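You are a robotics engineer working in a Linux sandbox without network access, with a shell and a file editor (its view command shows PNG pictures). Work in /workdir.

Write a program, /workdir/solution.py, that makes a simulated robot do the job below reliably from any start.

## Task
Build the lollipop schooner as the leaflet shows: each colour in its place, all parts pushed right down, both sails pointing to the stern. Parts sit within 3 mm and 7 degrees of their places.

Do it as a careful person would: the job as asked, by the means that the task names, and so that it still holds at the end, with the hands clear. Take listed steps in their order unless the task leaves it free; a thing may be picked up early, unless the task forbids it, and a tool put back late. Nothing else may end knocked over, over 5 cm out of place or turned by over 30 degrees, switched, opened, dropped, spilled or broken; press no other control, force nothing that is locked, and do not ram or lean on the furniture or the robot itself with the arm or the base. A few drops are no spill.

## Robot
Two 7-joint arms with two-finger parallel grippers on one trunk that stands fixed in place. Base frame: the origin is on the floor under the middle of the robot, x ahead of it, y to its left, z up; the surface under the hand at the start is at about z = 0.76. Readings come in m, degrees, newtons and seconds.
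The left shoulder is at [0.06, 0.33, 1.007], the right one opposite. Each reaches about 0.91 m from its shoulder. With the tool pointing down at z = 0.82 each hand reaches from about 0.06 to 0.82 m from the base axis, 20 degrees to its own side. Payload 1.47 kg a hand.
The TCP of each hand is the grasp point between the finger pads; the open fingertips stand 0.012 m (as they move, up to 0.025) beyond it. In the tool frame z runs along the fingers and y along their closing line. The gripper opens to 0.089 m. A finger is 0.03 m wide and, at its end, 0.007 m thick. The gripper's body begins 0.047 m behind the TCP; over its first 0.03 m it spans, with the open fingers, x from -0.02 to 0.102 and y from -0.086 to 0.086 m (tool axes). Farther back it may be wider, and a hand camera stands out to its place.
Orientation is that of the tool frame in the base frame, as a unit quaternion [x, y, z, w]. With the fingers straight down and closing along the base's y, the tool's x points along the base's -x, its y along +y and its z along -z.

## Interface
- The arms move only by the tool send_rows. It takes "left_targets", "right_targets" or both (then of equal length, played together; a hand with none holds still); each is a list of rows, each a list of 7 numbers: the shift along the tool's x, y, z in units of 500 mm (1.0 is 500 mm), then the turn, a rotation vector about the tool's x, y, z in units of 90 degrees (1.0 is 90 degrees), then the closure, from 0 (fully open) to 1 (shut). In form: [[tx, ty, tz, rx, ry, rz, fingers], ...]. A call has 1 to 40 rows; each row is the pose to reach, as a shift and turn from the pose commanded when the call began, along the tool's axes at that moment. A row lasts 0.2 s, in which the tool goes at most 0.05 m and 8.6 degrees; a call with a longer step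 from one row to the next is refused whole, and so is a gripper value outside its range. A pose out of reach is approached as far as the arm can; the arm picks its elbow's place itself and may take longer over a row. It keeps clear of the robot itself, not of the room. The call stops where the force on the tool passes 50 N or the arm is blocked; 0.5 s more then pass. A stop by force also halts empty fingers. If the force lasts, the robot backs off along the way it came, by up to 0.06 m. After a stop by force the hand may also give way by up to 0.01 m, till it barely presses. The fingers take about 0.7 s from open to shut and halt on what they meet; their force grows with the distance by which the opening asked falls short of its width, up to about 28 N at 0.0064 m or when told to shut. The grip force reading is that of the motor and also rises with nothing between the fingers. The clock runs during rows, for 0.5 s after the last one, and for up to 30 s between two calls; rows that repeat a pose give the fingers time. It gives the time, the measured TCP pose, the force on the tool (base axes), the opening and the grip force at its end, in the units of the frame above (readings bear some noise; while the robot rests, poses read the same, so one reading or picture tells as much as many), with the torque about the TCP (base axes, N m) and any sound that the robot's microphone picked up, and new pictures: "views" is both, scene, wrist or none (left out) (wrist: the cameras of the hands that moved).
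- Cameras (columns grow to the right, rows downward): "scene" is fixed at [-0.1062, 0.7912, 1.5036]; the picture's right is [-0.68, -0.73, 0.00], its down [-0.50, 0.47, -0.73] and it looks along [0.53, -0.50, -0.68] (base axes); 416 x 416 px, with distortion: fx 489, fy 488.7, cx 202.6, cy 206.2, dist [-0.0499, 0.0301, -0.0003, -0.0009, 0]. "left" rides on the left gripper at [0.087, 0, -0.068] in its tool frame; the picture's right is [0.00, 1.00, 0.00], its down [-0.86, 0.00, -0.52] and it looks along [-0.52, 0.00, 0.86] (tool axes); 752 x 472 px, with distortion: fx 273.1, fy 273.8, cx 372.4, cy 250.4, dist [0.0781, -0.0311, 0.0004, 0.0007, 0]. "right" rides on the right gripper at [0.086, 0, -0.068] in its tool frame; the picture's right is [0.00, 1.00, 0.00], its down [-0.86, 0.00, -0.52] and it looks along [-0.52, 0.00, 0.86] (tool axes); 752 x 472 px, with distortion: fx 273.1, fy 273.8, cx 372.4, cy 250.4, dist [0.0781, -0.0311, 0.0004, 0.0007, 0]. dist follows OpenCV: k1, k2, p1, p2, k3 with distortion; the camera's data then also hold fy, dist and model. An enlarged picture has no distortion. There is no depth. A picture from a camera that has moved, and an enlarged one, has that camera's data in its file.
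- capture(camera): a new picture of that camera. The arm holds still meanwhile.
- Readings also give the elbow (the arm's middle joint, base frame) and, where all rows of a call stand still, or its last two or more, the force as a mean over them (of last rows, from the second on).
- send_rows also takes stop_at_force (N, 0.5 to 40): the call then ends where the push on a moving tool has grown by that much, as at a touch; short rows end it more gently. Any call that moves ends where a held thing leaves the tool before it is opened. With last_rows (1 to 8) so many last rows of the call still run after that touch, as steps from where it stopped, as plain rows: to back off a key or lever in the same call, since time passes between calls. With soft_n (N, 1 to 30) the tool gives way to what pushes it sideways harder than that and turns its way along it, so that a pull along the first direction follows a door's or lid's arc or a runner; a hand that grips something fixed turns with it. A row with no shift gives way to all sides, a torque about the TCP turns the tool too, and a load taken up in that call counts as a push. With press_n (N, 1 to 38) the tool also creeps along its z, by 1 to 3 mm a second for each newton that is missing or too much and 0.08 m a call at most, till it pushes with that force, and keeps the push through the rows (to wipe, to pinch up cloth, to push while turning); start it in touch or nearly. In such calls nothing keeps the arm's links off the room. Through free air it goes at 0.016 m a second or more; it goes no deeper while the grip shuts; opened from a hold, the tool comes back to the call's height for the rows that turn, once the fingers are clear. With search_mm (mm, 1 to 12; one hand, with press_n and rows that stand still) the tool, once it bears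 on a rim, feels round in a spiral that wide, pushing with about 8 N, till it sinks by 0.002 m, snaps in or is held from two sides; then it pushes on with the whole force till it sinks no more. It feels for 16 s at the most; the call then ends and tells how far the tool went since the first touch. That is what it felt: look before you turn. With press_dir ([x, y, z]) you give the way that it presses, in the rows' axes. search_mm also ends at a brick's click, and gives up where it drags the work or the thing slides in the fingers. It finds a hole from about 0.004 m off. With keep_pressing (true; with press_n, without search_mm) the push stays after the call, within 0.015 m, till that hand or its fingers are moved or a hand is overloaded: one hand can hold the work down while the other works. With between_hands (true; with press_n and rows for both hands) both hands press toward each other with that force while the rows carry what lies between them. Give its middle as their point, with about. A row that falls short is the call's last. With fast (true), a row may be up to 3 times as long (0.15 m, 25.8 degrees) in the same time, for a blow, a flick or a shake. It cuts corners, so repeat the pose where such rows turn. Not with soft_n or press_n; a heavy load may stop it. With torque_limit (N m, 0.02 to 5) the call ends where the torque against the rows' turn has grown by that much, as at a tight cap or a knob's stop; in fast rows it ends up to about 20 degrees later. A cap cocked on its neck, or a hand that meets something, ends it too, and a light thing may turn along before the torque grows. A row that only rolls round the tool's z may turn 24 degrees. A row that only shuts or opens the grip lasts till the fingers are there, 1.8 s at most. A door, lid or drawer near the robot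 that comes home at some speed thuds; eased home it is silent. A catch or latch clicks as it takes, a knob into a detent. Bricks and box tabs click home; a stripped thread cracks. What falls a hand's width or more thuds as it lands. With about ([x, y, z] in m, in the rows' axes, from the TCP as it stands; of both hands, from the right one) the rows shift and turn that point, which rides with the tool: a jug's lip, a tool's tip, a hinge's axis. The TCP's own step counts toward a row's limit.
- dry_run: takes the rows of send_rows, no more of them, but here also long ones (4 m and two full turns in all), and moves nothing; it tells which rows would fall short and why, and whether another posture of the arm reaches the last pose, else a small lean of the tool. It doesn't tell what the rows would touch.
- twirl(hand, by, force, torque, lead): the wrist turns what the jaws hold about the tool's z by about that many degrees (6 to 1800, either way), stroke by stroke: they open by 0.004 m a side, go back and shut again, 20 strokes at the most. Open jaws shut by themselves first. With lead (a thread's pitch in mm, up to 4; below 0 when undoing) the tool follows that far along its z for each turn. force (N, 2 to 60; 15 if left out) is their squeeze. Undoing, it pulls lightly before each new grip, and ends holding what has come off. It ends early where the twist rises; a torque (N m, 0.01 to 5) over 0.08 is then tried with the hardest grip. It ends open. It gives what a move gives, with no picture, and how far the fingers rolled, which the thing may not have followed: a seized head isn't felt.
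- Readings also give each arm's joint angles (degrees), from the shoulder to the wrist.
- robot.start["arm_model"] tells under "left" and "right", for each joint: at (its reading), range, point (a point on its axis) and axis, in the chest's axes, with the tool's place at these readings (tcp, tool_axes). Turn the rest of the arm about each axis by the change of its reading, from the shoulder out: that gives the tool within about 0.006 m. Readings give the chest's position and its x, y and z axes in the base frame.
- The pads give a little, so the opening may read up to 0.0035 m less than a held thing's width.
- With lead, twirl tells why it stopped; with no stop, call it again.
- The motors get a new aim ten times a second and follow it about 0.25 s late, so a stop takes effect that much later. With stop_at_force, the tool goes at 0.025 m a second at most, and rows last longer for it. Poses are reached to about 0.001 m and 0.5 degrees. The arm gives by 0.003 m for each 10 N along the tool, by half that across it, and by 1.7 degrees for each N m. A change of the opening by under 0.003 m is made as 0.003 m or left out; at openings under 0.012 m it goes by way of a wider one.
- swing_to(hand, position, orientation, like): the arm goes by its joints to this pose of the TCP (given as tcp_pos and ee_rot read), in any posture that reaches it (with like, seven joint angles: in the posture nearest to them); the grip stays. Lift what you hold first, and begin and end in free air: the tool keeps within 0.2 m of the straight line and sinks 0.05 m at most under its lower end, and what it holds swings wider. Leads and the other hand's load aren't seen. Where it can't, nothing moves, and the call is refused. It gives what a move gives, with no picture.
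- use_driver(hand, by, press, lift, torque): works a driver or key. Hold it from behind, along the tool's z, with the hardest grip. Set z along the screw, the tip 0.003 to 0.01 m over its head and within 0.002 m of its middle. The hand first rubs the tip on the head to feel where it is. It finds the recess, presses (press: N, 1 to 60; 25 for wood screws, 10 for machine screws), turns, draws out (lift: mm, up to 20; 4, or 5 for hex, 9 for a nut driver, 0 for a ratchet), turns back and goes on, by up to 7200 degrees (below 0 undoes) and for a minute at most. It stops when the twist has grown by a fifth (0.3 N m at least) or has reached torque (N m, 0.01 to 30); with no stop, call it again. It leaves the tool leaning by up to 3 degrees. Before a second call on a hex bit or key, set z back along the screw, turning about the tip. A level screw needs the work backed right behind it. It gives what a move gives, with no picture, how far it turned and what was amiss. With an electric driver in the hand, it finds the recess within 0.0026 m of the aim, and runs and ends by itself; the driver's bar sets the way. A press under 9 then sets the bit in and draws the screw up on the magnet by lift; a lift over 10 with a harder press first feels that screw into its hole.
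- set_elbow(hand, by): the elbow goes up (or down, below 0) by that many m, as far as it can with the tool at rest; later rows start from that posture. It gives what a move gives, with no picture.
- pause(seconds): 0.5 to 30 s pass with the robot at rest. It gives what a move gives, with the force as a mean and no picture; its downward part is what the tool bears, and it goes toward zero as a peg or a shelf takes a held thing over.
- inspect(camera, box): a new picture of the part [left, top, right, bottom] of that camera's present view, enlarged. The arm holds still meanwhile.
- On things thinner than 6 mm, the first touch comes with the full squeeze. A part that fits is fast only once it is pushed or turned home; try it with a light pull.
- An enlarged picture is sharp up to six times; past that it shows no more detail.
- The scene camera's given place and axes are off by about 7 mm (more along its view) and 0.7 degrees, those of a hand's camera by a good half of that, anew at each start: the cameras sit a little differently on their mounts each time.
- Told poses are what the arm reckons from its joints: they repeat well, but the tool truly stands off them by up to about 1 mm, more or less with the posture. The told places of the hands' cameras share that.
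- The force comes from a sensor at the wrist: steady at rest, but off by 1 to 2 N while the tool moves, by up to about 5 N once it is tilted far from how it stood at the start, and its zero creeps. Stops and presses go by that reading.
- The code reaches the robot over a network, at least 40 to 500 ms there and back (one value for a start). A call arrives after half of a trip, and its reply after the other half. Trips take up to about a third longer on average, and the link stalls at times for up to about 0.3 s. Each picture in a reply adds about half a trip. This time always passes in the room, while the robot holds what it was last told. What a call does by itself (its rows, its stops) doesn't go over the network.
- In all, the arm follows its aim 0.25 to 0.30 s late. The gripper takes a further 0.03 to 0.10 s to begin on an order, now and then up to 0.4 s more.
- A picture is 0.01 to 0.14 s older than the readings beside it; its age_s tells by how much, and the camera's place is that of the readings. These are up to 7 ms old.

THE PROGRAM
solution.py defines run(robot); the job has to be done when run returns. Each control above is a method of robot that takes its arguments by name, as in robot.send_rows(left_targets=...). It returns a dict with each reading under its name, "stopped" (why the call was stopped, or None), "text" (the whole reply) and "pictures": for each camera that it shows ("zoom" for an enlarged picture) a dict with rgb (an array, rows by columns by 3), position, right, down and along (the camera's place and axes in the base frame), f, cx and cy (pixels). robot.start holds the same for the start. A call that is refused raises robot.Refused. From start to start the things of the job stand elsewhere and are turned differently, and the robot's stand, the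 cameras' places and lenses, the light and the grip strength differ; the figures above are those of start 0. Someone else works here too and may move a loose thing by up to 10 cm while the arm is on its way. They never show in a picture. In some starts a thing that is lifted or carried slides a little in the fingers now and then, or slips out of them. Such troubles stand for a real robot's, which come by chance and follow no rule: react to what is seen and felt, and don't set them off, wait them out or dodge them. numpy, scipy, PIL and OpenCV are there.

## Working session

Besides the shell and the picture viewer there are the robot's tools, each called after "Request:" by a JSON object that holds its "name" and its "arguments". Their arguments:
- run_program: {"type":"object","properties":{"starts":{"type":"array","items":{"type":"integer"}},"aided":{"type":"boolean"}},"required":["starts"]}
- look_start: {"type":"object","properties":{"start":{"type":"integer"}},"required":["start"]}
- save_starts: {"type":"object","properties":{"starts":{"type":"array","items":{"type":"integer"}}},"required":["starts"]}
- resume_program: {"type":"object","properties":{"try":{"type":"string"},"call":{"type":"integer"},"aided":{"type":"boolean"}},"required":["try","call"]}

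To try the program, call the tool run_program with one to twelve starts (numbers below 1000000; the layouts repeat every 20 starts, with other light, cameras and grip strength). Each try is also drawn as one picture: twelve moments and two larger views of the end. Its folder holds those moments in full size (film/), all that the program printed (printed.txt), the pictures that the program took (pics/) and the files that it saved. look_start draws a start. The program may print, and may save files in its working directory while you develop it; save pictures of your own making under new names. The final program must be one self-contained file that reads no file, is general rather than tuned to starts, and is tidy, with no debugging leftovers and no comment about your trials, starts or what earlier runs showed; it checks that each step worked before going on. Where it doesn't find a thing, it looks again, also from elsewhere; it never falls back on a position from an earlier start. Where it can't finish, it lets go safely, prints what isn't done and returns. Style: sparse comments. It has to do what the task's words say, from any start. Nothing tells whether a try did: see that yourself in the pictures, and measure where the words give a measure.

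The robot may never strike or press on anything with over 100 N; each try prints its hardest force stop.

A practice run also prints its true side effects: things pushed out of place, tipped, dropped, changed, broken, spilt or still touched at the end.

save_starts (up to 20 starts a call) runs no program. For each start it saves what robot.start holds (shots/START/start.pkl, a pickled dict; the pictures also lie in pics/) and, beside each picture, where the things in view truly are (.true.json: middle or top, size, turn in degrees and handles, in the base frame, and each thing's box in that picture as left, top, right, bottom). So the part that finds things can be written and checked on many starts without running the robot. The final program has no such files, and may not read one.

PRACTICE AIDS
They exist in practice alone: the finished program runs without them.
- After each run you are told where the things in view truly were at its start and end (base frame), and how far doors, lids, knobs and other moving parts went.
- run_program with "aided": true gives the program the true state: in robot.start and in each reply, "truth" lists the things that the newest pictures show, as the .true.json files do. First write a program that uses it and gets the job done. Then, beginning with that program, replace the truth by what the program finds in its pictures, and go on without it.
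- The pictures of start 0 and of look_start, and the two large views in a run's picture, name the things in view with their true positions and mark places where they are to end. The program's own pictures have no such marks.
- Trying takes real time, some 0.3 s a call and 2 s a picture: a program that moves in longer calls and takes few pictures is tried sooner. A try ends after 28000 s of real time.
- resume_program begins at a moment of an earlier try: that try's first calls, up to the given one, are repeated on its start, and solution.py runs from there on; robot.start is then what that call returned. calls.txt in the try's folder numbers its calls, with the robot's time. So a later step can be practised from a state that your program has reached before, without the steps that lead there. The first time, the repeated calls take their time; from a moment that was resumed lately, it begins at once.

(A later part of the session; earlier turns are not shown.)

```bash
cd /workdir; ps aux | grep dry | head; cat src/j_job.py
```

```text
agent     9570  0.0  0.0   4320  2676 ?        S    09:50   0:00 grep dry


# ---------------------------------------------------------------- the job

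# Where a part goes in the hull's frame, over what stretch it is guided, and how far it may drop at the end (mm).
Place = collections.namedtuple('Place', 'name kind at travel slack mast', defaults=(0, None))
MAIN_MAST, FOREMAST = Place('main mast', 'mast', (0, 0, 0), 23), Place('foremast', 'mast', (102, 0, 0), 23)
STEPS = [
    [Place('rudder', 'rudder', (-110, 0, 0), 19, 4), Place('cabin', 'cabin', (-57.5, 0, 0), 9, 2)],
    [Place('lifebuoy', 'lifebuoy', (-57.5, 0, 32), 9, 3)],
    [MAIN_MAST, FOREMAST],
    [Place('aft port lollipop', 'red lollipop', (22, 33, 41), 24),
     Place('fore port lollipop', 'teal lollipop', (70, 33, 41), 24),
     Place('aft starboard lollipop', 'teal lollipop', (22, -33, 41), 24),
     Place('fore starboard lollipop', 'red lollipop', (70, -33, 41), 24)],
    [Place('mainsail', 'white sail', (0, 0, 45.5), 120, 0, MAIN_MAST), Place('foresail', 'red sail', (102, 0, 45.5), 120, 0, FOREMAST)],
    [Place('main pennant', 'blue pennant', (0, 0, 150), 15, 0, MAIN_MAST),
     Place('fore pennant', 'yellow pennant', (102, 0, 150), 15, 0, FOREMAST)]]
PLACES = [place for step in STEPS for place in step]
NARROW, LIFT, MARGINS = 0.014, 0.055, (2 * MM, 1.1 * MM)
LEVEL = spread([3, 3, 0.7], [0.1, 0.1, 1.5])


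def hover_height(place):
    return (max(place.travel, 28 if place.kind == 'rudder' else 0) + 18) * MM


def whereabouts(thing, margin=0.012):
    return round_about(apply(thing.T, thing.shape.corners[::7]), margin)


def plain(thing):
    """Whether the last fit found the thing's edges; those of the white sail vanish before white paper."""
    return thing.support > (0.38 if thing.kind == 'white sail' else 0.5) and thing.lines > 15


class Astray(Trouble):
    pass


class Scene:
    """Keeps track of where the things are."""

    def __init__(self, robot):
        self.room = Room()
        self.arms = left, right = [Arm(robot, side, self.room) for side in ('left', 'right')]
        left.other, right.other = right, left
        self.hull, self.boards, self.mounted, self.missing = None, [], {}, []
        self.tries = collections.Counter()

    def loose(self):
        taken = [self.hull, *self.boards, *self.mounted.values(), *(arm.load for arm in self.arms)]
        return [t for t in self.room.things if t not in taken]

    def lose(self, part):
        self.room.things.remove(part)
        self.mounted = {place: t for place, t in self.mounted.items() if t is not part}
        self.missing.append(part)
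        for arm in self.arms:
            if arm.load is part:
                arm.hold(None)

    def refit(self, priors, views, ranges, **options):
        """Fits the things; one that is not found stays as it was, and what is mounted moves with the hull."""
        before = {thing: thing.T for thing in [self.hull, *priors]}
        if self.hull in priors:
            self.hull.T = pose([*self.hull.T[:2, 3], self.room.table + DECK * MM]) @ turn(Z, heading(self.hull.T[:, 0]))
        fit(priors, views, self.room.things, ranges, **options)
        for thing in priors:
            if not plain(thing):
                thing.T = before[thing]
        for thing in self.mounted.values():
            if thing not in priors:
                thing.T = self.hull.T @ inv(before[self.hull]) @ thing.T

    def overview(self, aside=0):
        for arm, y in zip(self.arms, (0.42, -0.08)):
            T = frame([0.39 + aside / 2, y + aside, self.room.table + 0.4], -Z, Y)
            q = arm.posture(T, self.room.things, near=arm.q)[0]
            if q is not None:
                arm.travel(q)
        return [arm.picture() for arm in self.arms]

    def outline_of(self, kind, views, height, taken):
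        T, score = match_outline(views, kind, self.room.table + height * MM, self.room.front, taken)
        if score < 0.35:
            raise Trouble(f'the {kind} is not to be seen')
        return T

    def views_of(self, centre, radius, bearing=0):
        """Pictures of a place from all sides."""
        points = centre + radius * np.array(box((-0.7, 0, 0.7), (-0.7, 0, 0.7), (0,)))
        arms = sorted((arm for arm in self.arms if not arm.load), key=lambda arm: norm(arm.chain.shoulder - centre))
        distances, views = np.array([1, 1.17, 1.4]) * (0.13 + radius), []
        for arm in arms:
            if not arm.other.load:
                arm.make_room([frame(centre + [0, dy, 0.2], -Z, Y) for dy in (-0.12, 0.12)])
            arm.open(NARROW)
            for way in (level(bearing + a, rise) for a, rise in ((72, 52), (0, 66), (288, 52), (180, 55))):
                if arm.look_at(points, distances, lambda w: (angle(w, way) / 20) ** 2, [t for t in self.room.things if t.kind in SHAPES]):
                    views.append(arm.picture(round_about(centre, radius) if radius < 0.1 else None))
            if len(views) > 2:
                break
        return views

    def survey(self, aside):
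        room = self.room
        room.things = []
        for arm in self.arms:
            arm.open(NARROW)
            arm.line(shifted(arm.T, Z * (room.table + 0.38 - arm.T[2, 3])), step=0.045)
        views = self.overview(aside)
        room.front, self.boards = front_edge(views, room.table), []
        for _ in range(2):
            T = self.outline_of('lollipop board', views, 9, self.boards)
            self.boards.append(Thing('lollipop board', T @ turn(Z, 180 * (T[0, 0] < 0))))
        self.boards = [Thing(kind, t.T) for kind, t in zip(('lollipop board', 'rigging board'), sorted(self.boards, key=lambda t: t.T[1, 3]))]
        room.front = max(room.front, min(apply(t.T, t.shape.corners)[:, 0].min() for t in self.boards) - 0.04)
        self.hull = Thing('hull', self.outline_of('hull', views, DECK, self.boards))
        room.things = fixtures = [self.hull] + self.boards
        fit({t: spread([8, 8, 0.2], [0.05, 0.05, 2]) for t in fixtures}, views, [], (16, 10, 6, 4))
        for arm in self.arms:
            balance_colours(arm, views, fixtures)
        map_clutter(room, views)
        room.things = fixtures + [Thing('unknown', t.T, Shape([Piece(box((-130, 130), (-145, 145), (0, top)), ANY)], 30))
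                                  for t, top in zip(self.boards, (100, 195))]
        close = [self.views_of(t.T[:3, 3] + 0.03 * Z, 0.165) for t in self.boards]
        views += close[0] + close[1]
        deck = apply(self.hull.T, MM * np.array(box((-124, 25, 174), (-50, 50), (1,))))
        for arm, bearing in zip(self.arms, (120, 240)):
            if arm.look_at(deck, (0.27, 0.33, 0.4), lambda w: (angle(w, level(bearing, 55)) / 25) ** 2, fixtures):
                views.append(arm.picture(deck))
        room.things = list(fixtures)
        fit({t: spread([5, 5, 0.2], [0.05, 0.05, 1]) for t in fixtures}, views, [], (14, 9, 5, 3, 2, 1.5),
            {arm: spread(5, 0.4) for arm in self.arms})
        for arm in self.arms:
            balance_colours(arm, views, fixtures)
        map_clutter(room, views)
        self.missing = [Thing(place.kind, self.boards[place.kind.split()[-1] in ('mast', 'sail', 'pennant')].T) for place in PLACES]
        for board, pictures in zip(self.boards, close):
            self.search(pictures, board.T[:3, 3], 0.25, [t for t in self.missing if t.T is board.T])
        map_clutter(room, views)

    def search(self, views, centre, radius, wanted):
        found = Search(self.room, views, centre, radius, self.room.things).find([t.kind for t in wanted], wanted)
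        for thing in found:
            self.missing.remove(min((t for t in self.missing if t.kind == thing.kind), key=lambda t: norm(t.middle - thing.middle)))
            self.room.things.append(thing)
        if found:
            fit({t: spread(2, 6) for t in found}, views, self.room.things, (3, 2, 1.5))
        for pennant in (t for t in found if 'pennant' in t.kind):
            if turn_over(pennant, views + self.end_views(pennant), self.room.things):
                fit({pennant: spread(2, 6)}, views, self.room.things, (3, 2, 1.5))

    def end_views(self, pennant):
        """Pictures of the ends of a pennant that lies on its side."""
        views, hiders = [], [t for t in self.room.things if t is not pennant]
        for z, outward in PENNANT_ENDS if abs(pennant.T[2, 2]) < 0.6 else []:
            points, axis = apply(pennant.T, MM * np.array(rod(5.5, z, z, sides=6))), outward * pennant.T[:3, 2]
            for arm in sorted(self.arms, key=lambda arm: norm(arm.chain.shoulder - pennant.middle)):
                if not arm.load and arm.look_at(points, (0.16, 0.22, 0.3), lambda way: 16 * (1 - way @ axis) ** 2, hiders):
                    views.append(arm.picture(whereabouts(pennant, 0.03)))
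                    break
        return views

    def look_over(self, centre, radius, bearing=0):
        """Brings the knowledge of a place up to date and looks there for what is missing."""
        views = self.views_of(centre, radius, bearing)
        if len(views) < 2:
            return
        for fixture in [self.hull] + self.boards:
            if fixture.distance(centre[None], 0.3)[0] < radius:
                self.refit({fixture: LEVEL}, views, (8, 4, 2), steady=True)
                if fixture.support < 0.4 and fixture.lines > 100:
                    return self.find_again(fixture)
        for thing in self.loose():
            if norm((thing.middle - centre)[:2]) < radius + 0.03:
                fit({thing: spread(1.5, 4)}, views, self.room.things, (3, 2, 1.5), steady=True)
                if thing.support < 0.55 and thing.lines > 40:
                    self.lose(thing)
        self.search(views, centre, radius + 0.03, list(self.missing))

    def find_again(self, fixture):
        """Finds the hull or a board after it has been moved."""
        views, before = self.overview(RNG.uniform(-0.05, 0.05)), fixture.T
        others = [t for t in [self.hull] + self.boards if t is not fixture]
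        T = self.outline_of(fixture.kind, views, (before[2, 3] - self.room.table) / MM, others)
        fixture.T = min(T, T @ turn(Z, 180 * (fixture is not self.hull)), key=lambda T: gap(T, before)[1])
        fit({fixture: spread([8, 8, 0.2], [0.05, 0.05, 2])}, views, others, (16, 10, 6, 4, 2))
        riders = self.mounted.values() if fixture is self.hull else [
            t for t in self.loose() if fixture.shape.distance(apply(inv(before), t.middle[None]) * [1, 1, 0], 1)[0] == 0]
        for thing in riders:
            thing.T = fixture.T @ inv(before) @ thing.T

    def locate(self, part):
        """Looks for a missing part where it was last known to be, and then all along the table."""
        last = np.r_[max(part.middle[0], self.room.front + 0.06), part.middle[1], self.room.table + 0.025]
        sweep = [np.array([self.room.front + 0.17, y, last[2]]) for y in np.arange(-0.45, 0.8, 0.24)]
        places = [(last, 0.125, 0), (last, 0.17, 40)] + [(p, 0.18, 20) for p in sorted(sweep, key=lambda p: norm(p - last))]
        for place in places:
            if part in self.missing:
                self.look_over(*place)
        if part in self.missing:
            raise Trouble(f'the {part.kind} is nowhere to be seen')

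    def goal(self, place):
        """Where the part belongs, going by the mast as it stands if it sits on one."""
        if place.mast in self.mounted:
            mast = self.mounted[place.mast].T
            return frame(apply(mast, place.at[2] * MM * Z), mast[:3, 2], self.hull.T[:3, 1])
        return self.hull.T @ pose(np.array(place.at) * MM)

    def error(self, place, part):
        """How far the part is above and beside its place, and by how many degrees it is turned and leans."""
        goal = self.goal(place)
        like, foot = nearest_like(part.kind, goal, part.T), -41 * MM * Z * ('lollipop' in part.kind)
        offset, D = (apply(part.T, foot) - apply(goal, foot)) @ goal[:3, :3], inv(like) @ part.T
        return offset[2], norm(offset[:2]), abs(np.degrees(rotvec(D[:3, :3])[2])), angle(D[:3, 2], Z)

    def sits(self, place, part, leeway=1.0):
        return np.less(self.error(place, part), leeway * np.array([2.6 * MM, 3 * MM, 3.5, 7])).all()

    def guided(self, place, part):
        """Whether the part is on its pin or in its hole, however far."""
        high, aside, _, lean = self.error(place, part)
        return high < (place.travel - 2) * MM and aside < 6 * MM and lean < 12

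    def covered(self, place):
        return any(p.at[:2] == place.at[:2] and p.at[2] > place.at[2] for p in self.mounted)

    def base_priors(self, place):
        mast = self.mounted.get(place.mast)
        if mast:
            return {mast: spread([1.2, 1.2, 0.7], 2, lever=mast.T[:3, 3] - 0.012 * Z - mast.middle)}
        return {self.hull: LEVEL}

    def watch(self, arm, points, subjects, later=(), unlike=None):
        """Pictures of the points from two sides: by the other arm and, if they show there, by the arm as it stands."""
        def penalty(way):
            slant = 8 * (way[2] - 0.52) ** 2
            return slant + (4 * (way @ first) ** 2 if unlike is None else 2 * (way @ first) ** 2 + 5 * (way @ unlike) ** 4)

        hiders, window = [t for t in self.room.things if t not in subjects], round_about(points, 0.022)
        eye = arm.camera().eye
        first = unit(eye - points.mean(0))
        blind = not arm.camera().sees(points, hiders).any() or any(t.distance(eye[None], 1)[0] < 0.04 for t in hiders)
        views = [] if blind else [arm.picture(window)]
        arm.other.open(NARROW)
        for _ in range(1 + blind):
            if arm.other.look_at(points, (0.17, 0.22, 0.3), penalty, hiders, arm.bodies([arm.T, *later])):
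                views.append(arm.other.picture(window))
                first, unlike = 0 * Z, unit(views[-1].eye - points.mean(0))
        return views or [arm.picture(window)]


class Builder(Scene):
    def grip_prior(self, arm, slip=1):
        return spread([2.5 * slip, 0.7, 2.5 * slip], [2.5, 5 * slip, 2.5], arm.T, apply(arm.T, 0.014 * Z) - arm.load.middle)

    def see_load(self, arm, views, priors=None):
        """Finds the held part in the views, also if it has slid in the fingers."""
        part = arm.load
        self.refit({part: self.grip_prior(arm), **(priors or {})}, views, (7, 4, 2.5, 1.5))
        if part.support < 0.6:
            held, pivot = arm.T @ arm.grip, apply(arm.T, 0.014 * Z)
            slides = RNG.normal(size=(3000, 6)) * [0.009, 0.001, 0.009, 0.06, 0.45, 0.06] * RNG.random((3000, 1)) ** 0.5
            poses = np.array([about(pivot, pose(R=arm.T[:3, :3]) @ twist(s) @ pose(R=arm.T[:3, :3].T)) @ held for s in slides])
< truncated lines 271-369 >
...annot be passed to the other hand')

    def insert(self, arm, place, site):
        """Lines the part up with its place by sight and lowers it by feel. Gives False if it has to be held otherwise."""
        part, unlike, blind, shifts, misses = arm.load, None, 0, 0, []
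        while len(misses) < (10 if arm.pinch == BALL else 3):
            goal, priors = nearest_like(part.kind, self.goal(place), part.T), self.base_priors(place)
            T, mouth = goal @ inv(arm.grip), apply(self.goal(place), mouth_of(place))
            later = [T, backed(T, STANDOFF)]
            arm.make_room(later)
            views = self.watch(arm, np.vstack([mouth, apply(part.T, key_points(part.kind))]), [part, *priors], later, unlike)
            unlike = None
            if self.see_load(arm, views, priors):
                arm.hold(part)
            if not all(map(plain, [part, *priors])):
                unlike, blind = unit(views[-1].eye - mouth), blind + 1
                if blind > 1 and plain(part):
                    raise Astray(f'the place of the {place.name} is not to be seen')
                if blind > 2 or not arm.grasps(arm.pinch):
                    raise Trouble(f'the {part.kind} is not to be seen in the hand')
                continue
            T, up = nearest_like(part.kind, self.goal(place), part.T) @ inv(arm.grip), self.goal(place)[:3, 2]
            short = max(0, 1.2 * MM - Relief(self.room, site.things, T[:3, 3], 0.08).height_over(apply(T, fingertips(arm.pinch))).min())
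            room = clearance(arm.hand().shape, shifted(T, up * short)[None], site.things)[0]
            if short > (place.slack + 3) * MM or room < 0.3 * MM or gap(arm.T, T)[1] > 20:
                self.room.mishaps.append(T)
                arm.line(shifted(arm.T, 0.015 * Z))
                return False
            near = shifted(T, up * (place.travel + 5) * MM)
            if shifts < 3 and np.greater(gap(arm.T, near), (4 * MM, 2.5)).any():
                level_with = shifted(near, up * max(0, (arm.T - near)[:3, 3] @ up))
                arm.line(level_with, near, step=0.006, stop_at_force=4)
                unlike = unit(views[-1].eye - mouth) if arm.pinch == BALL and not shifts else None
                shifts += 1
                continue
            unlike, tip = unit(views[-1].eye - mouth), apply(arm.grip, mouth_of(place) - place.travel * MM * Z)
            aside = next_aim([apply(miss, tip) - apply(T, tip) for miss in misses], unlike)
            for _ in range(2 if arm.pinch == BALL else 1):
                if self.lower(arm, place, shifted(T, aside + up * short), short, [shifted(near, aside)]):
                    return True
                late = place.travel * MM - (arm.T - T)[:3, 3] @ up
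                arm.line(shifted(arm.T, up * ((near - arm.T)[:3, 3] @ up)), step=0.004)
                shifts, misses = 1, misses + [shifted(T, aside)]
                # A touch that comes late shows that the part is nearer to the camera than it seemed.
                hint = -np.clip(late / unlike[2], -3 * MM, 3 * MM) * unlike * [1, 1, 0]
                if norm(hint - aside) < MM or abs(late) > 5 * MM:
                    break
                aside = hint
        self.room.mishaps.append(misses[0])
        raise Trouble(f'the {place.name} does not go on')

    def lower(self, arm, place, T, short=0, via=()):
        """Pushes the part down its guide till the tool is at T, `short` of home; says whether it got there."""
        def left():
            return (arm.T - T)[:3, 3] @ up

        def at_mouth():
            return left() + short > (place.travel - 4) * MM

        def push_home(force):
            if left() > 1 * MM:
                arm.line(shifted(arm.T, -up * (left() + 2 * MM)), step=0.003, stop_at_force=force, soft_n=2.5)

        firm, up = arm.pinch != BALL, self.goal(place)[:3, 2]
        arm.line(*via, shifted(T, -2 * MM * up), step=0.004, stop_at_force=4 if firm else 3)
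        if firm and left() + short < (place.travel + 3) * MM:
            push_home(9)
            if at_mouth():
                arm.rows([arm.T] * 3, press_n=8, search_mm=4, press_dir=(-up @ arm.T[:3, :3]).tolist())
                push_home(9)
        elif left() + short < (place.travel - 3) * MM:
            push_home(5)
        return left() < 2.5 * MM and arm.grasps(arm.pinch)

    def let_go(self, arm, gape=GAPE):
        arm.hold(None)
        arm.open(max(arm.pinch, arm.width) + gape)
        arm.line(backed(arm.T, STANDOFF), step=0.01)

    def verify(self, arm, place):
        """Measures how the part sits; unless it is home, it counts as loose again."""
        part, unlike = self.mounted[place], None
        for _ in range(2):
            part.T = nearest_like(part.kind, self.goal(place), part.T)
            priors = self.base_priors(place)
            views = self.watch(arm, apply(part.T, key_points(part.kind, True)), [part, *priors], unlike=unlike)
            self.refit({part: spread([1.5, 1.5, 4], [3, 3, 8]), **priors}, views, (6, 3.5, 2, 1.5))
            if plain(part) and self.sits(place, part):
                return
            unlike = unit(views[-1].eye - part.middle)
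        del self.mounted[place]
        if not plain(part):
            self.lose(part)
        raise Trouble(f'the {place.name} does not sit right')

    def mount(self, part, place, source, choice):
        arm = self.pick(part, source, choice)
        for _ in range(5):
            site = self.place_site(place, part, [arm], pinch_of(arm), 1 * MM)
            q = site.handy(arm)
            if q is None:
                arm = self.pass_on(arm, place)
                continue
            arm.travel(q)
            try:
                done = self.insert(arm, place, site)
            except Astray:
                self.find_again(self.hull)
                continue
            if done:
                self.mounted[place] = part
                self.let_go(arm, site.widest(arm))
                return self.verify(arm, place)
        raise Trouble(f'no way to hold the {part.kind} for its place')

    def adjust(self, part, place):
        """Turns and pushes home a part that is on its guide already; says whether there was a way to take it."""
        site = Site(self.arms, part, part.T, pinches_of(part.kind), 0, None, 1.5 * MM)
        way_home = nearest_like(part.kind, self.goal(place), part.T) @ inv(part.T)
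        for choice in choose(site.pinches, [site], 100):
            T = way_home @ choice.poses[0]
            if clearance(hand_shape(choice.width + site.gape), T[None], site.things)[0] > MM and reachable(choice, [site]):
                arm = self.grip(part, site, choice)
                self.lower(arm, place, nearest_like(part.kind, self.goal(place), part.T) @ inv(arm.grip))
                self.mounted[place] = part
                self.let_go(arm, site.gape)
                self.verify(arm, place)
                return True
        return False

    def set_down(self, arm):
        """Lays the load on a free spot, as flat as the grip allows and handy for its place, or else on whatever is below."""
        arm.dismiss_other()
        part, depth = arm.load, arm.T[2, 3] - self.room.table
        place = next(p for p in PLACES if p.kind == part.kind and p not in self.mounted)
        rests, fingers = np.array(Model(part.kind).rests), arm.grip[2, :3]
        spots = (T for lean in (0, 0.4, 1, 3) for T in resting_places(self.room, part, unit(rests + lean * fingers))[:25])
        options = ((T, Site([arm], part, T, pinch_of(arm), LIFT, 0.012).handy(arm)) for T in spots)
        for k, (T, q) in enumerate(o for o in options if o[1] is not None):
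            part.T = T
            handy = k > 5 or self.plan(part, place, MARGINS[0])
            arm.carry()
            if handy and arm.reach(q):
                depth = LIFT + 4 * MM
                break
        arm.line(shifted(arm.T, -depth * Z), step=0.005, stop_at_force=3)
        self.let_go(arm)
        self.lose(part)

    def push(self, part):
        """Pushes the part into the open with the fingers; says whether there was a way."""
        for arm, q, width, T, shift in ways_to_push(self.arms, part):
            arm.dismiss_other()
            arm.open(width)
            arm.travel(q)
            arm.make_room([T, shifted(T, shift)])
            T = shifted(T, (self.look_again(arm, part) @ T - T)[:3, 3] * [1, 1, 0])
            if arm.line(shifted(T, 0.045 * Z), T, step=0.004, stop_at_force=2.5):
                arm.line(shifted(arm.T, 1.5 * MM * Z))
            if gap(arm.T, T)[0] < 5 * MM:
                arm.line(shifted(arm.T, shift), step=0.003, stop_at_force=4)
            arm.line(shifted(arm.T, -2 * MM * unit(shift)), shifted(arm.T, 0.05 * Z), step=0.01)
            self.lose(part)
            return True
        return False

    def free(self, part):
        """Moves a part that cannot be taken as it lies, or a neighbour that hems it in."""
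        neighbours = [t for t in self.loose() if t is not part and clearance(part.shape, part.T[None], [t], 0.03)[0] < 0.025]
        for thing in sorted([part] + neighbours, key=lambda t: self.tries[t.kind]):
            self.tries[thing.kind] += 1
            for margin in MARGINS:
                site = self.pick_site(thing, margin)
                for choice in choose(site.pinches, [site])[:30]:
                    if reachable(choice, [site]):
                        return self.set_down(self.pick(thing, site, choice))
            if self.push(thing):
                return None
        raise Trouble(f'the {part.kind} cannot be taken')

    def do_next(self, places):
        for part in [t for t in self.missing if t.kind in [p.kind for p in places]]:
            self.locate(part)
        pairs = [(part, place) for place in places for part in self.loose() if part.kind == place.kind]
        for part, place in pairs:
            if self.guided(place, part):
                self.tries[place] += 1
                if not self.sits(place, part) and self.tries[place] < 3 and self.adjust(part, place):
                    return None
                if self.sits(place, part, 1.5) or self.covered(place):
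                    self.mounted[place] = part
                    return None
        for margin in MARGINS:
            for place in places:
                plans = [(plan, part) for part, p in pairs if p is place and (plan := self.plan(part, place, margin))]
                if plans:
                    (_, source, choice), part = min(plans, key=lambda o: o[0][0])
                    self.tries[place] = 0
                    return self.mount(part, place, source, choice)
        return self.free(pairs[RNG.integers(len(pairs))][0])

    def check_all(self):
        """Looks the boat over; what does not sit right counts as loose again."""
        views = self.views_of(apply(self.hull.T, [0, 0, 0.06]), 0.14)
        self.refit({self.hull: LEVEL}, views, (8, 4, 2))
        if not plain(self.hull):
            self.find_again(self.hull)
            raise Trouble('the boat is not where it was')
        doubtful = []
        for place, part in self.mounted.items():
            fit({part: spread(2, [3, 3, 8])}, views, self.room.things, (4, 2.5, 1.5), steady=True)
            hidden = self.covered(place) and not place.mast
            if not (hidden or self.tries[place] > 2 or (plain(part) and self.sits(place, part))):
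                doubtful.append(place)
        for place in doubtful:
            self.verify(self.look_closer(self.mounted[place]), place)

    def look_closer(self, part):
        points, hiders = apply(part.T, key_points(part.kind, True)), [t for t in self.room.things if t is not part]
        for arm in sorted(self.arms, key=lambda arm: norm(arm.chain.shoulder - part.middle)):
            if arm.look_at(points, (0.17, 0.22, 0.3), lambda way: 5 * (way[2] - 0.55) ** 2, hiders):
                break
        return arm

    def recover(self):
        """Frees the hands after something went wrong."""
        for arm in self.arms:
            arm.line(shifted(arm.T, 0.02 * Z), step=0.005, stop_at_force=8)
            if arm.load and not arm.grasps(arm.pinch):
                self.lose(arm.load)
        for arm in self.arms:
            if arm.load:
                self.set_down(arm)

    def work(self):
        """Does the next thing that is due; says whether all is done."""
        if any(arm.load for arm in self.arms):
            self.recover()
        for step in STEPS:
            if places := [place for place in step if place not in self.mounted]:
                self.do_next(places)
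                return False
        self.check_all()
        return True

    def attempt(self, action, *arguments):
        try:
            return action(*arguments)
        except Exception as trouble:
            print(f'Trouble: {trouble}.')
            self.tries['trouble'] += 1
            return False

    def build(self):
        if any(self.attempt(self.survey, aside) is None for aside in (0, 0.07, -0.07)):
            for _ in range(70):
                if self.tries['trouble'] > 30 or self.attempt(self.work):
                    break
        if any(arm.load for arm in self.arms):
            self.attempt(self.recover)
        for arm in self.arms:
            self.attempt(arm.park)
        undone = [place.name for place in PLACES if place not in self.mounted or not self.sits(place, self.mounted[place], 1.5)]
        print('Not done: ' + ', '.join(undone) + '.' if undone else 'The schooner is built.')


def key_points(kind, mounted=False):
    """Points of a part that a picture has to show."""
    points = {'rudder': [(0, 0, 0), (0, 0, 14), (-30, 0, -30), (10, 0, 8)], 'cabin': box((-24, 24), (-18, 18), (4,)) + [(0, 0, 33)],
              'lifebuoy': box((-14, 14), (-14, 14), (2,)), 'mast': [(0, 0, z) for z in ((3, 45, 100, 160) if mounted else (-20, 0, 25, 50))],
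              'lollipop': [(0, 0, z) for z in ((-38, -22, 0, 10) if mounted else (-64, -52, 0))],
              'sail': [(0, 0, 0), (0, 0, 25), (0, 0, 50), (-55, 0, 10)], 'pennant': [(0, 0, -8), (0, 0, 2), (0, 0, 19), (-36, 0, 11)]}
    return np.array(points[kind.split()[-1]]) * MM


def mouth_of(place):
    """Where, in the seated part's frame, it first meets its guide."""
    return np.array([0, 0, {'lollipop': -39, 'mast': 2, 'rudder': 2}.get(place.kind.split()[-1], place.travel + 2)]) * MM


def next_aim(misses, sight):
    """A small offset that keeps off the spots that missed; pictures tell least along their line of sight."""
    offsets = np.array([r * MM * level(a) for r in np.arange(0, 3.1, 0.25) for a in range(0, 360, 15)])
    costs = (offsets ** 2).sum(1) / MM ** 2 - 0.6 * (offsets @ level(heading(sight)) / MM) ** 2
    for miss in misses:
        costs += 8 * np.exp(-(norm((offsets - miss)[:, :2], axis=1) / (1.1 * MM)) ** 3)
    return offsets[costs.argmin()]


def run(robot):
    Builder(robot).build()
```

```bash
cd /workdir; sed -n 268,372p src/j_job.py
```

```text
            others = [t for t in self.room.things if t is not part]
            slid = Search(self.room, views, pivot, part.shape.radius + 0.04, others, aloft=True).best(part.kind, poses)
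            if slid.support > part.support + 0.05:
                part.T = slid.T
                self.refit({part: self.grip_prior(arm), **(priors or {})}, views, (3, 2, 1.5))
        return plain(part)

    def place_site(self, place, part, arms, pinches, margin=2 * MM):
        return Site(arms, part, self.goal(place), pinches, hover_height(place), place.slack * MM, margin)

    def pick_site(self, part, margin):
        guides = [p for p in PLACES if p.kind == part.kind and self.guided(p, part)]
        return Site(self.arms, part, part.T, pinches_of(part.kind), max([LIFT, *map(hover_height, guides)]), None, margin)

    def plan(self, part, place, margin):
        """A cost, a site and a choice for taking the part so that the same hand can mount it, or else pass it on."""
        pinches = pinches_of(part.kind)
        source, target = self.pick_site(part, margin), self.place_site(place, part, self.arms, pinches, max(margin, 1.5 * MM))
        direct = next((c for c in choose(pinches, [source, target])[:40] if reachable(c, [source, target])), None)
        options = [(direct.cost, source, direct)] if direct else []
        if not direct or direct.cost > 5.5:
            for giver in varied(choose(pinches, [source], 300))[:16]:
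                if len(options) < 5 and reachable(giver, [source]):
                    for taker, _ in handovers(target, giver.arm, part, inv(part.T) @ giver.poses[0], giver.width):
                        options.append((giver.cost + taker.cost + 3, source, giver))
                        break
        return min(options, key=lambda o: o[0], default=None)

    def close_on(self, arm, part, T, width):
        """Goes in along the fingers and grips."""
        before = arm.width
        stopped = arm.line(backed(T, STANDOFF - 0.01), T, step=0.005, stop_at_force=4)
        if stopped and gap(arm.T, T)[0] < 3 * MM:
            arm.line(backed(arm.T, 1.5 * MM))
        if not stopped or gap(arm.T, T)[0] < 5 * MM:
            if arm.shut(width):
                arm.hold(part)
                arm.pinch = width
                return True
            arm.open(max(before, arm.width + 4 * MM))
        arm.line(backed(T, STANDOFF), step=0.01)
        return False

    def look_again(self, arm, part):
        """Checks from close by that the part still lies as it did; gives the small correction."""
        before, views = part.T, [arm.picture(whereabouts(part, 0.02))]
        fit({part: spread([1.2, 1.2, 0.6], 2.5)}, views, self.room.things, (4, 2.5, 1.5))
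        if part.lines > 15 and (not plain(part) or norm(part.middle - apply(before, part.shape.middle)) > 4 * MM):
            self.lose(part)
            raise Trouble(f'the {part.kind} is not where it was')
        if turn_over(part, views, self.room.things):
            raise Trouble(f'the {part.kind} is the other way up')
        return part.T @ inv(before)

    def grip(self, part, site, choice):
        arm, T = choice.arm, choice.poses[0]
        arm.dismiss_other()
        arm.open(choice.width + site.gape)
        arm.travel(site.approach(arm, T, arm.q)[0])
        arm.make_room([T, shifted(T, site.lift * Z)])
        seen = self.look_again(arm, part) @ T
        if not self.close_on(arm, part, shifted(seen, Z * max(0, T[2, 3] - seen[2, 3] - 0.5 * MM)), choice.width):
            self.room.mishaps.append(T)
            self.lose(part)
            raise Trouble(f'no hold on the {part.kind}')
        return arm

    def pick(self, part, site, choice):
        arm = self.grip(part, site, choice)
        if arm.line(shifted(arm.T, site.lift * Z), step=0.005, stop_at_force=12) or not arm.grasps(choice.width):
            self.room.mishaps.append(choice.poses[0])
            self.let_go(arm)
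            self.lose(part)
            raise Trouble(f'the {part.kind} did not come along')
        return arm

    def pass_on(self, giver, place):
        """Hands the part to the other arm, in a pinch that serves to mount it."""
        part, taker = giver.load, giver.other
        for margin in np.repeat(MARGINS, (2, 3)):
            target = self.place_site(place, part, [taker], pinches_of(part.kind), margin)
            choice, postures = next(handovers(target, giver, part, inv(giver.grip), giver.pinch), (None, None))
            if not choice:
                continue
            taker.open(choice.width + GAPE)
            giver.travel(postures[0])
            if not taker.reach(postures[1]):
                continue
            before = part.T
            if not self.see_load(giver, [arm.picture(whereabouts(part)) for arm in (taker, giver)]):
                raise Trouble(f'the {part.kind} is not to be seen in the hand')
            T = nearest_like(part.kind, part.T, before) @ choice.poses[1]
            giver.hold(part)
            if np.greater(gap(backed(T, STANDOFF), taker.T), (0.035, 20)).any():
                continue
            if handover_room(T[None], choice.width, giver.T, giver.pinch)[0] > 1.5 * MM and self.close_on(taker, part, T, choice.width):
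                self.let_go(giver)
                return taker
        raise Trouble(f'the {part.kind} cannot be passed to the other hand')

    def insert(self, arm, place, site):
        """Lines the part up with its place by sight and lowers it by feel. Gives False if it has to be held otherwise."""
        part, unlike, blind, shifts, misses = arm.load, None, 0, 0, []
        while len(misses) < (10 if arm.pinch == BALL else 3):
            goal, priors = nearest_like(part.kind, self.goal(place), part.T), self.base_priors(place)
```

```bash
cd /workdir; cat src/f_arm.py src/e_room.py
```

```text
# ---------------------------------------------------------------- arms

SPAN, BALL = 0.0888, 26 * MM
LINK_RADII = np.array([0.085, 0.08, 0.08, 0.09, 0.065, 0.06, 0.06, 0.06, 0.07, 0.055])
MARGIN = 0.012


class Arm:
    def __init__(self, robot, side, room):
        self.robot, self.side, self.room = robot, side, room
        start = robot.start
        self.chain = Chain(start['arm_model'][side], pose(start['chest position'], np.transpose(start['chest axes'])))
        self.other = self.load = self.grip = self.pinch = None
        self.berth = 3.2
        self.foot = Thing('stand', pose(self.chain.shoulder), Shape([Piece(rod(100, -300, 0, sides=12), ANY, True)], 60))
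        self.realm = Thing('stand', self.foot.T, Shape([Piece(rod(120, -300, 330, sides=12), ANY, True)], 60))
        self.read(start)
        self.closure = float(np.clip(1 - self.width / SPAN, 0, 1))
        self.lens = start['pictures'][side]
        self.told_mount = self.mount = inv(self.T) @ camera_pose(self.lens)
        self.balance = np.ones(3, np.float32)

    def read(self, reply, expected=None):
        told = pose(reply[self.side + '_tcp_pos'], Rotation.from_quat(reply[self.side + '_ee_rot']).as_matrix())
        as_expected = expected is not None and np.less(gap(told, expected), (1.5 * MM, 0.4)).all()
        self.T = expected if as_expected else told
        self.q = np.radians(reply[self.side + '_joint angles'])
        self.width = reply[self.side + '_gripper_width']
        self.force, self.squeeze = np.array(reply[self.side + '_ft_force']), reply[self.side + '_finger_force']
        self.carry()

    def carry(self):
        if self.load:
            self.load.T = self.T @ self.grip

    def hold(self, thing):
        self.load, self.grip = thing, thing and inv(self.T) @ thing.T

    # -------- what is in the way

    def links(self, points, axes):
        """Centres of the balls that cover the arm."""
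        shoulder, upper, wrist = points[:, 1], points[:, 2], points[:, 5]
        forearm = [wrist - d * self.chain.signs[4] * axes[:, 4] for d in (0.32, 0.24, 0.16, 0.08)]
        return np.stack([shoulder, (shoulder + upper) / 2, upper, points[:, 3], *forearm, wrist, points[:, 6]], 1)

    def hand(self, T=None, width=None):
        width = self.width if width is None else width
        return Thing('hand', self.T if T is None else T, hand_shape(round(max(width, 0), 4)), self.berth)

    def body(self, q=None, width=None):
        T, points, axes = self.chain.forward(self.q if q is None else q)
        balls = [Thing('arm', pose(c), ball_shape(r), self.berth) for c, r in zip(self.links(points, axes)[0], LINK_RADII)]
        return balls + [self.hand(None if q is None else T[0], width)]

    def link_clearance(self, q, things):
        centres = self.links(*self.chain.forward(q)[1:])[:, 2:]
        gaps = [(t.distance(centres, 0.1 + 0.02 * t.berth) - LINK_RADII[2:]) / t.berth for t in things]
        return np.min([self.room.ground(centres) - LINK_RADII[2:], *gaps], (0, 2))

    def obstacles(self):
        return [t for t in self.room.things if t is not self.load] + self.other.body() + [self.foot, self.other.foot]

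    def clearance(self, q, things):
        T = self.chain.forward(q)[0]
        gaps = [self.room.clearance(self.hand().shape, T, things), self.link_clearance(q, things)]
        if self.load:
            gaps.append(self.room.clearance(self.load.shape, T @ self.grip, things))
        return np.min(gaps, 0)

    def posture(self, T, things, through=(), near=None):
        """A posture at T from which the poses `through` can be reached in straight lines, and its cost."""
        Q, cost = self.chain.postures(T)
        if near is not None:
            cost = cost + ((Q - near) ** 2) @ [0.12, 0.1, 0.12, 0.1, 0.12, 0.1, 0.03]
        order = np.argsort(cost)[:60]
        if len(order):
            order = order[self.link_clearance(Q[order], things) > MARGIN + 3 * MM][:24:2]
        if len(order):
            Q, cost = Q[order], cost[order]
            for target in through:
                ends, ok = self.chain.track(np.tile(target, (len(Q), 1, 1)), Q)
                ok &= self.link_clearance(ends, things) > MARGIN / 2
                cost = cost + np.where(ok, np.maximum(0, self.chain.strain(ends) - self.chain.strain(Q)), np.inf)
            if np.isfinite(cost.min()):
                return Q[cost.argmin()], cost.min()
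        return (None, np.inf) if near is None else self.posture(T, things, through)

    def passable(self, a, b, things, choosy):
        """Whether the way between two postures has room, the more the farther it is from its ends."""
        T = self.chain.forward(np.linspace(a, b, 9))[0]
        if choosy and self.load and T[:, 0, 3].min() < min(self.room.front + 0.04, T[0, 0, 3] - 0.01, T[-1, 0, 3] - 0.01):
            return False
        length = norm(np.diff(apply(T, [[0, 0, 0.12], [0.11, 0, -0.08], [0, 0, -0.25]]), axis=0), axis=2).max(1).sum()
        share = np.linspace(0, 1, int(length / 0.015) + 2)
        gaps = self.clearance(a + share[:, None] * (b - a), things)
        first, last = gaps[[0, -1]] - 0.2 * np.abs(gaps[[0, -1]])
        quick, slow = (np.minimum(first + slope * share * length, last + slope * (1 - share) * length)
                       for slope in (0.15, 0.04 if choosy else 0.015))
        return (gaps >= np.minimum(quick, np.clip(slow, MARGIN / (2 if choosy else 3), MARGIN))).all()

    def waypoints(self, goal, things, count=90):
        """Postures straight over and behind both ends of a move, and random ones with room round them."""
        ends = self.chain.forward([self.q, goal])[0]
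        exits = np.array([shifted(T, d * way) for T in ends for way in (Z, -T[:3, 2]) for d in (0.04, 0.08, 0.13, 0.19)])
        share = np.clip(RNG.uniform(-0.3, 1.3, (count, 1)), 0, 1)
        seeds = self.q + share * (goal - self.q) + RNG.normal(size=(count, 7)) * (0.08 + 1.2 * share * (1 - share))
        poses = self.chain.forward(seeds)[0]
        shifts = RNG.random((count, 1)) * (ends[0, :3, 3] + share * (ends[1] - ends[0])[:3, 3] - poses[:, :3, 3])
        shifts += RNG.uniform(0.03, 0.28, (count, 1)) * (Z + 0.35 * RNG.normal(size=(count, 3)))
        Q = self.chain.track(np.vstack([exits, moved(poses, shifts)]), np.vstack([np.repeat([self.q, goal], 8, 0), seeds]))[0]
        need = np.where(np.arange(len(Q)) < len(exits), 0.8 * self.clearance([self.q, goal], things).min(), np.inf)
        return Q[np.isfinite(self.chain.strain(Q)) & (self.clearance(Q, things) > np.clip(need, 2 * MM, 1.3 * MARGIN))]

    def route(self, goal):
        """Postures that lead to the goal past everything; a load is kept over the table if it can be."""
        things = self.obstacles()
        if self.clearance([goal], things)[0] <= 0:
            return []
        if self.passable(self.q, goal, things, True):
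            return [goal]
        for choosy in (True, False):
            nodes = np.vstack([self.q, goal, self.waypoints(goal, things)])
            marks = np.hstack([self.chain.forward(nodes)[0][:, :3, 3], 0.08 * nodes])
            lengths, known = norm(marks - marks[:, None], axis=2) ** 1.5 + 0.02, set()
            lengths[0, 1] = 0.01
            for _ in range(120):
                before, path = dijkstra(lengths, indices=0, return_predecessors=True)[1], [1]
                while path[0] > 0:
                    path.insert(0, before[path[0]])
                if path[0] < 0:
                    break
                for i, j in set(zip(path, path[1:])) - known:
                    if not self.passable(nodes[i], nodes[j], things, choosy):
                        lengths[i, j] = lengths[j, i] = np.inf
                        break
                    known.add((i, j))
                else:
                    return nodes[path[1:]]
        return []

    # -------- moves

    def rows(self, poses, **options):
        """Sends the poses as rows; returns why the call was stopped, if it was."""
        steps = [inv(self.T) @ T for T in poses]
        rows = [[*(D[:3, 3] / 0.5).tolist(), *(rotvec(D[:3, :3]) * 2 / np.pi).tolist(), self.closure] for D in steps]
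        reply = self.robot.send_rows(**{self.side + '_targets': rows}, **options)
        self.read(reply, None if reply['stopped'] or 'press_n' in options else poses[-1])
        return reply['stopped']

    def line(self, *stops, step=0.02, **options):
        poses = []
        for a, b in zip((self.T,) + stops, stops):
            shift, degrees = gap(a, b)
            count = int(max(shift / step, degrees / 6, degrees * 0.001 / step)) + 1
            poses += [blend(a, b, k / count) for k in range(1, count + 1)]
        poses.append(stops[-1])
        for k in range(0, len(poses), 40):
            stopped = self.rows(poses[k:k + 40], **options)
            if stopped:
                return stopped
        return None

    def open(self, width):
        closure = float(np.clip(1 - width / SPAN, 0, 1))
        change = abs(closure - self.closure) * SPAN
        if 0.4 * MM < change < 3.2 * MM:
            self.open(width + 7 * MM)
        if change > 0.4 * MM:
            self.closure = closure
            if self.rows([self.T]):
                self.rows([self.T])

    def shut(self, width):
        """Grips something this wide: a lollipop's ball gently, all else firmly."""
        self.open(width - 2.8 * MM if width == BALL else 0)
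        if not self.grasps(width):
            self.rows([self.T] * 3)
        return self.grasps(width)

    def grasps(self, width):
        return max(width - 4 * MM, 0.2 * width) < self.width < width + 2.5 * MM and self.squeeze > 1

    def swing(self, q, splits=0):
        """Goes straight through joint space, in pieces that the robot takes no detour for; says whether it got there."""
        poses = self.chain.forward(np.linspace(self.q, q, 15))[0]
        T, track = poses[-1], poses[:, :3, 3]
        sag, bow = min(track[0, 2], track[-1, 2]) - track[:, 2].min(), norm(track - np.linspace(track[0], track[-1], 15), axis=1).max()
        if splits < 4 and (np.abs(q - self.q).max() > (1.0 if self.load else 2.2) or sag > 0.035 or bow > 0.15):
            return self.swing((self.q + q) / 2, splits + 1) and self.swing(q, splits + 1)
        try:
            reply = self.robot.swing_to(hand=self.side, position=T[:3, 3].tolist(), like=np.degrees(q).tolist(),
                                        orientation=Rotation.from_matrix(T[:3, :3]).as_quat().tolist())
        except self.robot.Refused:
            if splits < 4:
                return self.swing((self.q + q) / 2, splits + 2) and self.swing(q, splits + 2)
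            self.line(*poses[2::2], step=0.005, stop_at_force=8)
            return np.less(gap(self.T, T), (0.01, 3)).all() and np.abs(q - self.q).max() < 0.4
        self.read(reply)
        if reply['stopped']:
            raise Trouble(f'the {self.side} arm was stopped on its way')
        return True

    def back_out(self):
        """Leaves a tight spot by feel, in the direction with the most room; says whether it moved."""
        things = self.obstacles()
        if self.clearance([self.q], things)[0] > 2 * MM:
            return False
        shifts = 0.05 * unit(np.vstack([Z, -self.T[:3, 2], Z + RNG.normal(size=(40, 3))]))
        poses = np.array([shifted(self.T, share * shift) for shift in shifts for share in (0.1, 0.25, 0.5, 0.75, 1)])
        Q, ok = self.chain.track(poses, np.tile(self.q, (len(poses), 1)))
        gaps = np.where(ok, self.clearance(Q, things), -1).reshape(len(shifts), -1)
        best = np.minimum(gaps, 5 * MM).sum(1).argmax()
        return gaps[best, -1] > 3 * MM and not self.line(shifted(self.T, shifts[best]), step=0.005, stop_at_force=5)

    def reach(self, q):
        """Goes to the posture if there is a clear way. Where the robot balks, the other arm gets a wider berth."""
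        path = self.route(q)
        if not len(path) and self.back_out():
            path = self.route(q)
        if all(self.swing(via) for via in path):
            return len(path) > 0
        self.other.berth = min(self.other.berth + 0.4, 5)
        return False

    def travel(self, q):
        """Goes to the posture, with the other arm out of the way if need be."""
        ahead = self.body(q)
        if self.other.clearance([self.other.q], ahead)[0] > MARGIN and self.reach(q):
            return
        for via in (q, (self.q + q) / 2):
            ahead += self.body(via)
            self.dismiss_other(ahead)
            if self.reach(q):
                return
        raise Trouble(f'no clear way for the {self.side} arm')

    def dismiss_other(self, keep_off=()):
        if not self.other.park(keep_off):
            self.park()
            self.other.park(keep_off)

    def bodies(self, poses):
        """The arm as it will stand at these tool poses, going there in straight lines."""
        Q = self.chain.track(np.array(poses), np.tile(self.q, (len(poses), 1)))[0]
        return [thing for q in Q for thing in self.body(q, self.width + 0.02)]

    def make_room(self, poses):
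        ahead = self.bodies(poses)
        if self.other.clearance([self.other.q], ahead)[0] < MARGIN:
            self.other.park(ahead)

    def park(self, keep_off=()):
        """Goes to its own side, high over the table."""
        sign, things = np.sign(self.chain.shoulder[1]), self.obstacles() + list(keep_off)
        if sign * self.T[1, 3] > 0.48 and self.T[2, 3] > self.room.table + 0.35 and self.clearance([self.q], things)[0] > 1.5 * MARGIN:
            return True
        for places in (((0.36, 0.62, 0.36), (0.36, 0.5, 0.36)), ((0.25, 0.76, 0.4), (0.34, 0.62, 0.5), (0.36, 0.3, 0.46))):
            poses = [frame([x, sign * y, self.room.table + z], -Z, level(a)) for x, y, z in places for a in range(0, 360, 60)]
            options = [self.posture(T, things, near=self.q) for T in poses]
            options = [o for o in options if o[0] is not None and self.clearance([o[0]], things)[0] > 1.3 * MARGIN]
            if any(self.reach(q) for q, _ in sorted(options, key=lambda o: o[1])[:3]):
                return True
        return False

    # -------- pictures

    def camera(self, T=None):
        T = self.T if T is None else T
        return Camera(self.lens, T @ self.mount, [self.hand(T)] + self.other.body())

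    def picture(self, points=None):
        """The whole view, or the part of it that holds the points."""
        if points is None:
            picture = self.robot.capture(camera=self.side)['pictures'][self.side]
        else:
            size, local = self.camera().size, apply(inv(self.T @ self.mount), points)
            local = np.clip(local / np.maximum(local[:, 2:], 1e-3), -1.4, 1.4)
            uv = np.clip(cv2.projectPoints(local, 0 * Z, 0 * Z, *lens_of(self.lens))[0][:, 0], 0, size)
            half = size / 2 * np.clip(((np.ptp(uv, axis=0) + 12) / size).max(), 1 / 6, 1)
            middle = np.clip((uv.min(0) + uv.max(0)) / 2, half, size - half)
            window = np.r_[middle - half, middle + half].astype(int).tolist()
            picture = self.robot.inspect(camera=self.side, box=window)['pictures']['zoom']
        self.T = camera_pose(picture) @ inv(self.told_mount)
        self.carry()
        return View(picture, self.T @ self.mount, [self.hand()] + self.other.body(), self)

    def viewpoints(self, target, distances, penalty):
        """Costs and tool poses for seeing the target, cheapest first; `penalty` rates directions from it to the camera."""
        options = []
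        for rise, bearing in itertools.product((20, 32, 45, 58, 72), range(0, 360, 24)):
            way = level(bearing, rise)
            cost = penalty(way)
            for roll, aim in itertools.product(range(0, 360, 45), (-4, 18)) if cost < 6 else []:
                C = frame(target, -way, -Z) @ turn(Z, roll) @ turn(X, -aim) @ inv(self.mount)
                lean = (angle(C[:3, 2], -Z) / 60) ** 2
                for k, distance in enumerate(distances) if lean < 2 else []:
                    T = shifted(C, way * distance)
                    if 0.25 < norm(T[:3, 3] - 0.25 * T[:3, 2] - self.chain.shoulder) < 0.66:
                        options.append((cost + 0.4 * k + lean + 2 * norm(T[:3, 3] - self.T[:3, 3]), T))
        return sorted(options, key=lambda o: o[0])

    def look_at(self, points, distances, penalty, hiders, keep_off=()):
        """Brings the camera to where it sees the points, if it can."""
        target, things = points.mean(0), self.obstacles() + list(keep_off)
        options = self.viewpoints(target, distances, penalty)

        def hidden(T):
            return 8 * (1 - self.camera(T).sees(points, hiders).mean())

        for _ in range(4):
            away, lowest, best = self.camera().eye - target, 12, None
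            if 0.8 * min(distances) < norm(away) < 1.1 * max(distances) and self.clearance([self.q], things)[0] > MARGIN:
                lowest, best = min((lowest, best), (penalty(unit(away)) + hidden(self.T), self.q), key=lambda o: o[0])
            for k in range(0, len(options), 60):
                batch = [o for o in options[k:k + 60] if o[0] < lowest]
                if not batch:
                    break
                for (cost, T), room in zip(batch, self.room.clearance(self.hand().shape, np.array([T for _, T in batch]), things)):
                    if room > 0.018 and len(self.chain.postures(T, 15)[0]) and (cost := cost + hidden(T)) < lowest:
                        q, strain = self.posture(T, things, near=self.q)
                        if cost + 0.5 * strain < lowest:
                            lowest, best = cost + 0.5 * strain, q
            if best is None or best is self.q or self.reach(best):
                return best is not None
            barred = self.chain.forward(best)[0][0]
            options = [o for o in options if norm((backed(o[1], 0.1) - backed(barred, 0.1))[:3, 3]) > 0.14]
        return False


# ---------------------------------------------------------------- the room

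CELL, CORNER, GRID = 0.004, np.array([0.1, -0.75]), np.array([225, 450])
# This far behind its front, the clutter at the back may be this high right up to its sides.
SETBACKS, TOPS = np.array([0.02, 0.05, 0.09, 0.14]), np.array([0.09, 0.145, 0.215, 0.28])


def cell_of(points):
    return tuple(np.moveaxis(np.clip(((points[..., :2] - CORNER) / CELL).astype(int), 0, GRID - 1), -1, 0))


class Room:
    """The table, the things of the job and the clutter around them."""

    def __init__(self):
        self.table, self.front = 0.76, 0.0
        self.things, self.mishaps = [], []
        self.inside, self.walls = np.full(GRID, 0.15), np.full((*GRID, len(TOPS)), -1.0)

    def depth(self, points):
        """How far inside the clutter's outline the points lie."""
        return self.inside[cell_of(points)]

    def ground(self, points):
        """Distance from the table and from the clutter, which is taken to rise steeply from where it begins."""
        cell, height = cell_of(points), points[..., 2] - self.table
        inside = self.inside[cell]
        slope = np.maximum((height - 0.02 - 2.5 * inside) / 2.7, height - TOPS[-1] - 4 * np.maximum(inside - 0.15, 0))
        return np.min([height, slope, np.maximum(-self.walls[cell], height[..., None] - TOPS).min(-1)], 0)

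    def clearance(self, shape, poses, things, limit=0.02):
        best = np.clip(self.ground(apply(poses, shape.corners)).min(1), 0, limit)
        k = np.flatnonzero(best > 0)
        best[k] = np.minimum(best[k], clearance(shape, poses[k], things, limit))
        return best


class Relief:
    """The height of the hull, the cabin and the boards round a place, with their holes and without their pins."""

    def __init__(self, room, things, centre, radius):
        self.corner, self.count = centre[:2] - radius, int(radius / MM)
        eye, z = np.r_[centre[:2], 8.0], np.full((self.count,) * 2, room.table)
        rays = unit(np.dstack([self.corner + 2 * MM * (np.indices(z.shape).transpose(1, 2, 0) + 0.5), z]) - eye).reshape(-1, 3)
        far, colour = (room.table - eye[2]) / rays[:, 2], np.zeros(len(rays), int)
        for thing in (t for t in things if t.kind in (*SEATS, 'cabin')):
            thing.cast(eye, rays, far, colour)
        top = cv2.morphologyEx((eye[2] + far * rays[:, 2]).reshape(z.shape), cv2.MORPH_OPEN, np.ones((7, 7)))
        holes = cv2.dilate((colour == DARK).reshape(z.shape).astype(np.uint8), np.ones((3, 3)))
        self.top = np.maximum(cv2.erode(top, np.ones((2, 2))) - 0.025 * holes, room.table)

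    def height_over(self, points):
        cell = np.clip(((points[..., :2] - self.corner) / (2 * MM)).astype(int), 0, self.count - 1)
        return points[..., 2] - self.top[cell[..., 0], cell[..., 1]]
```

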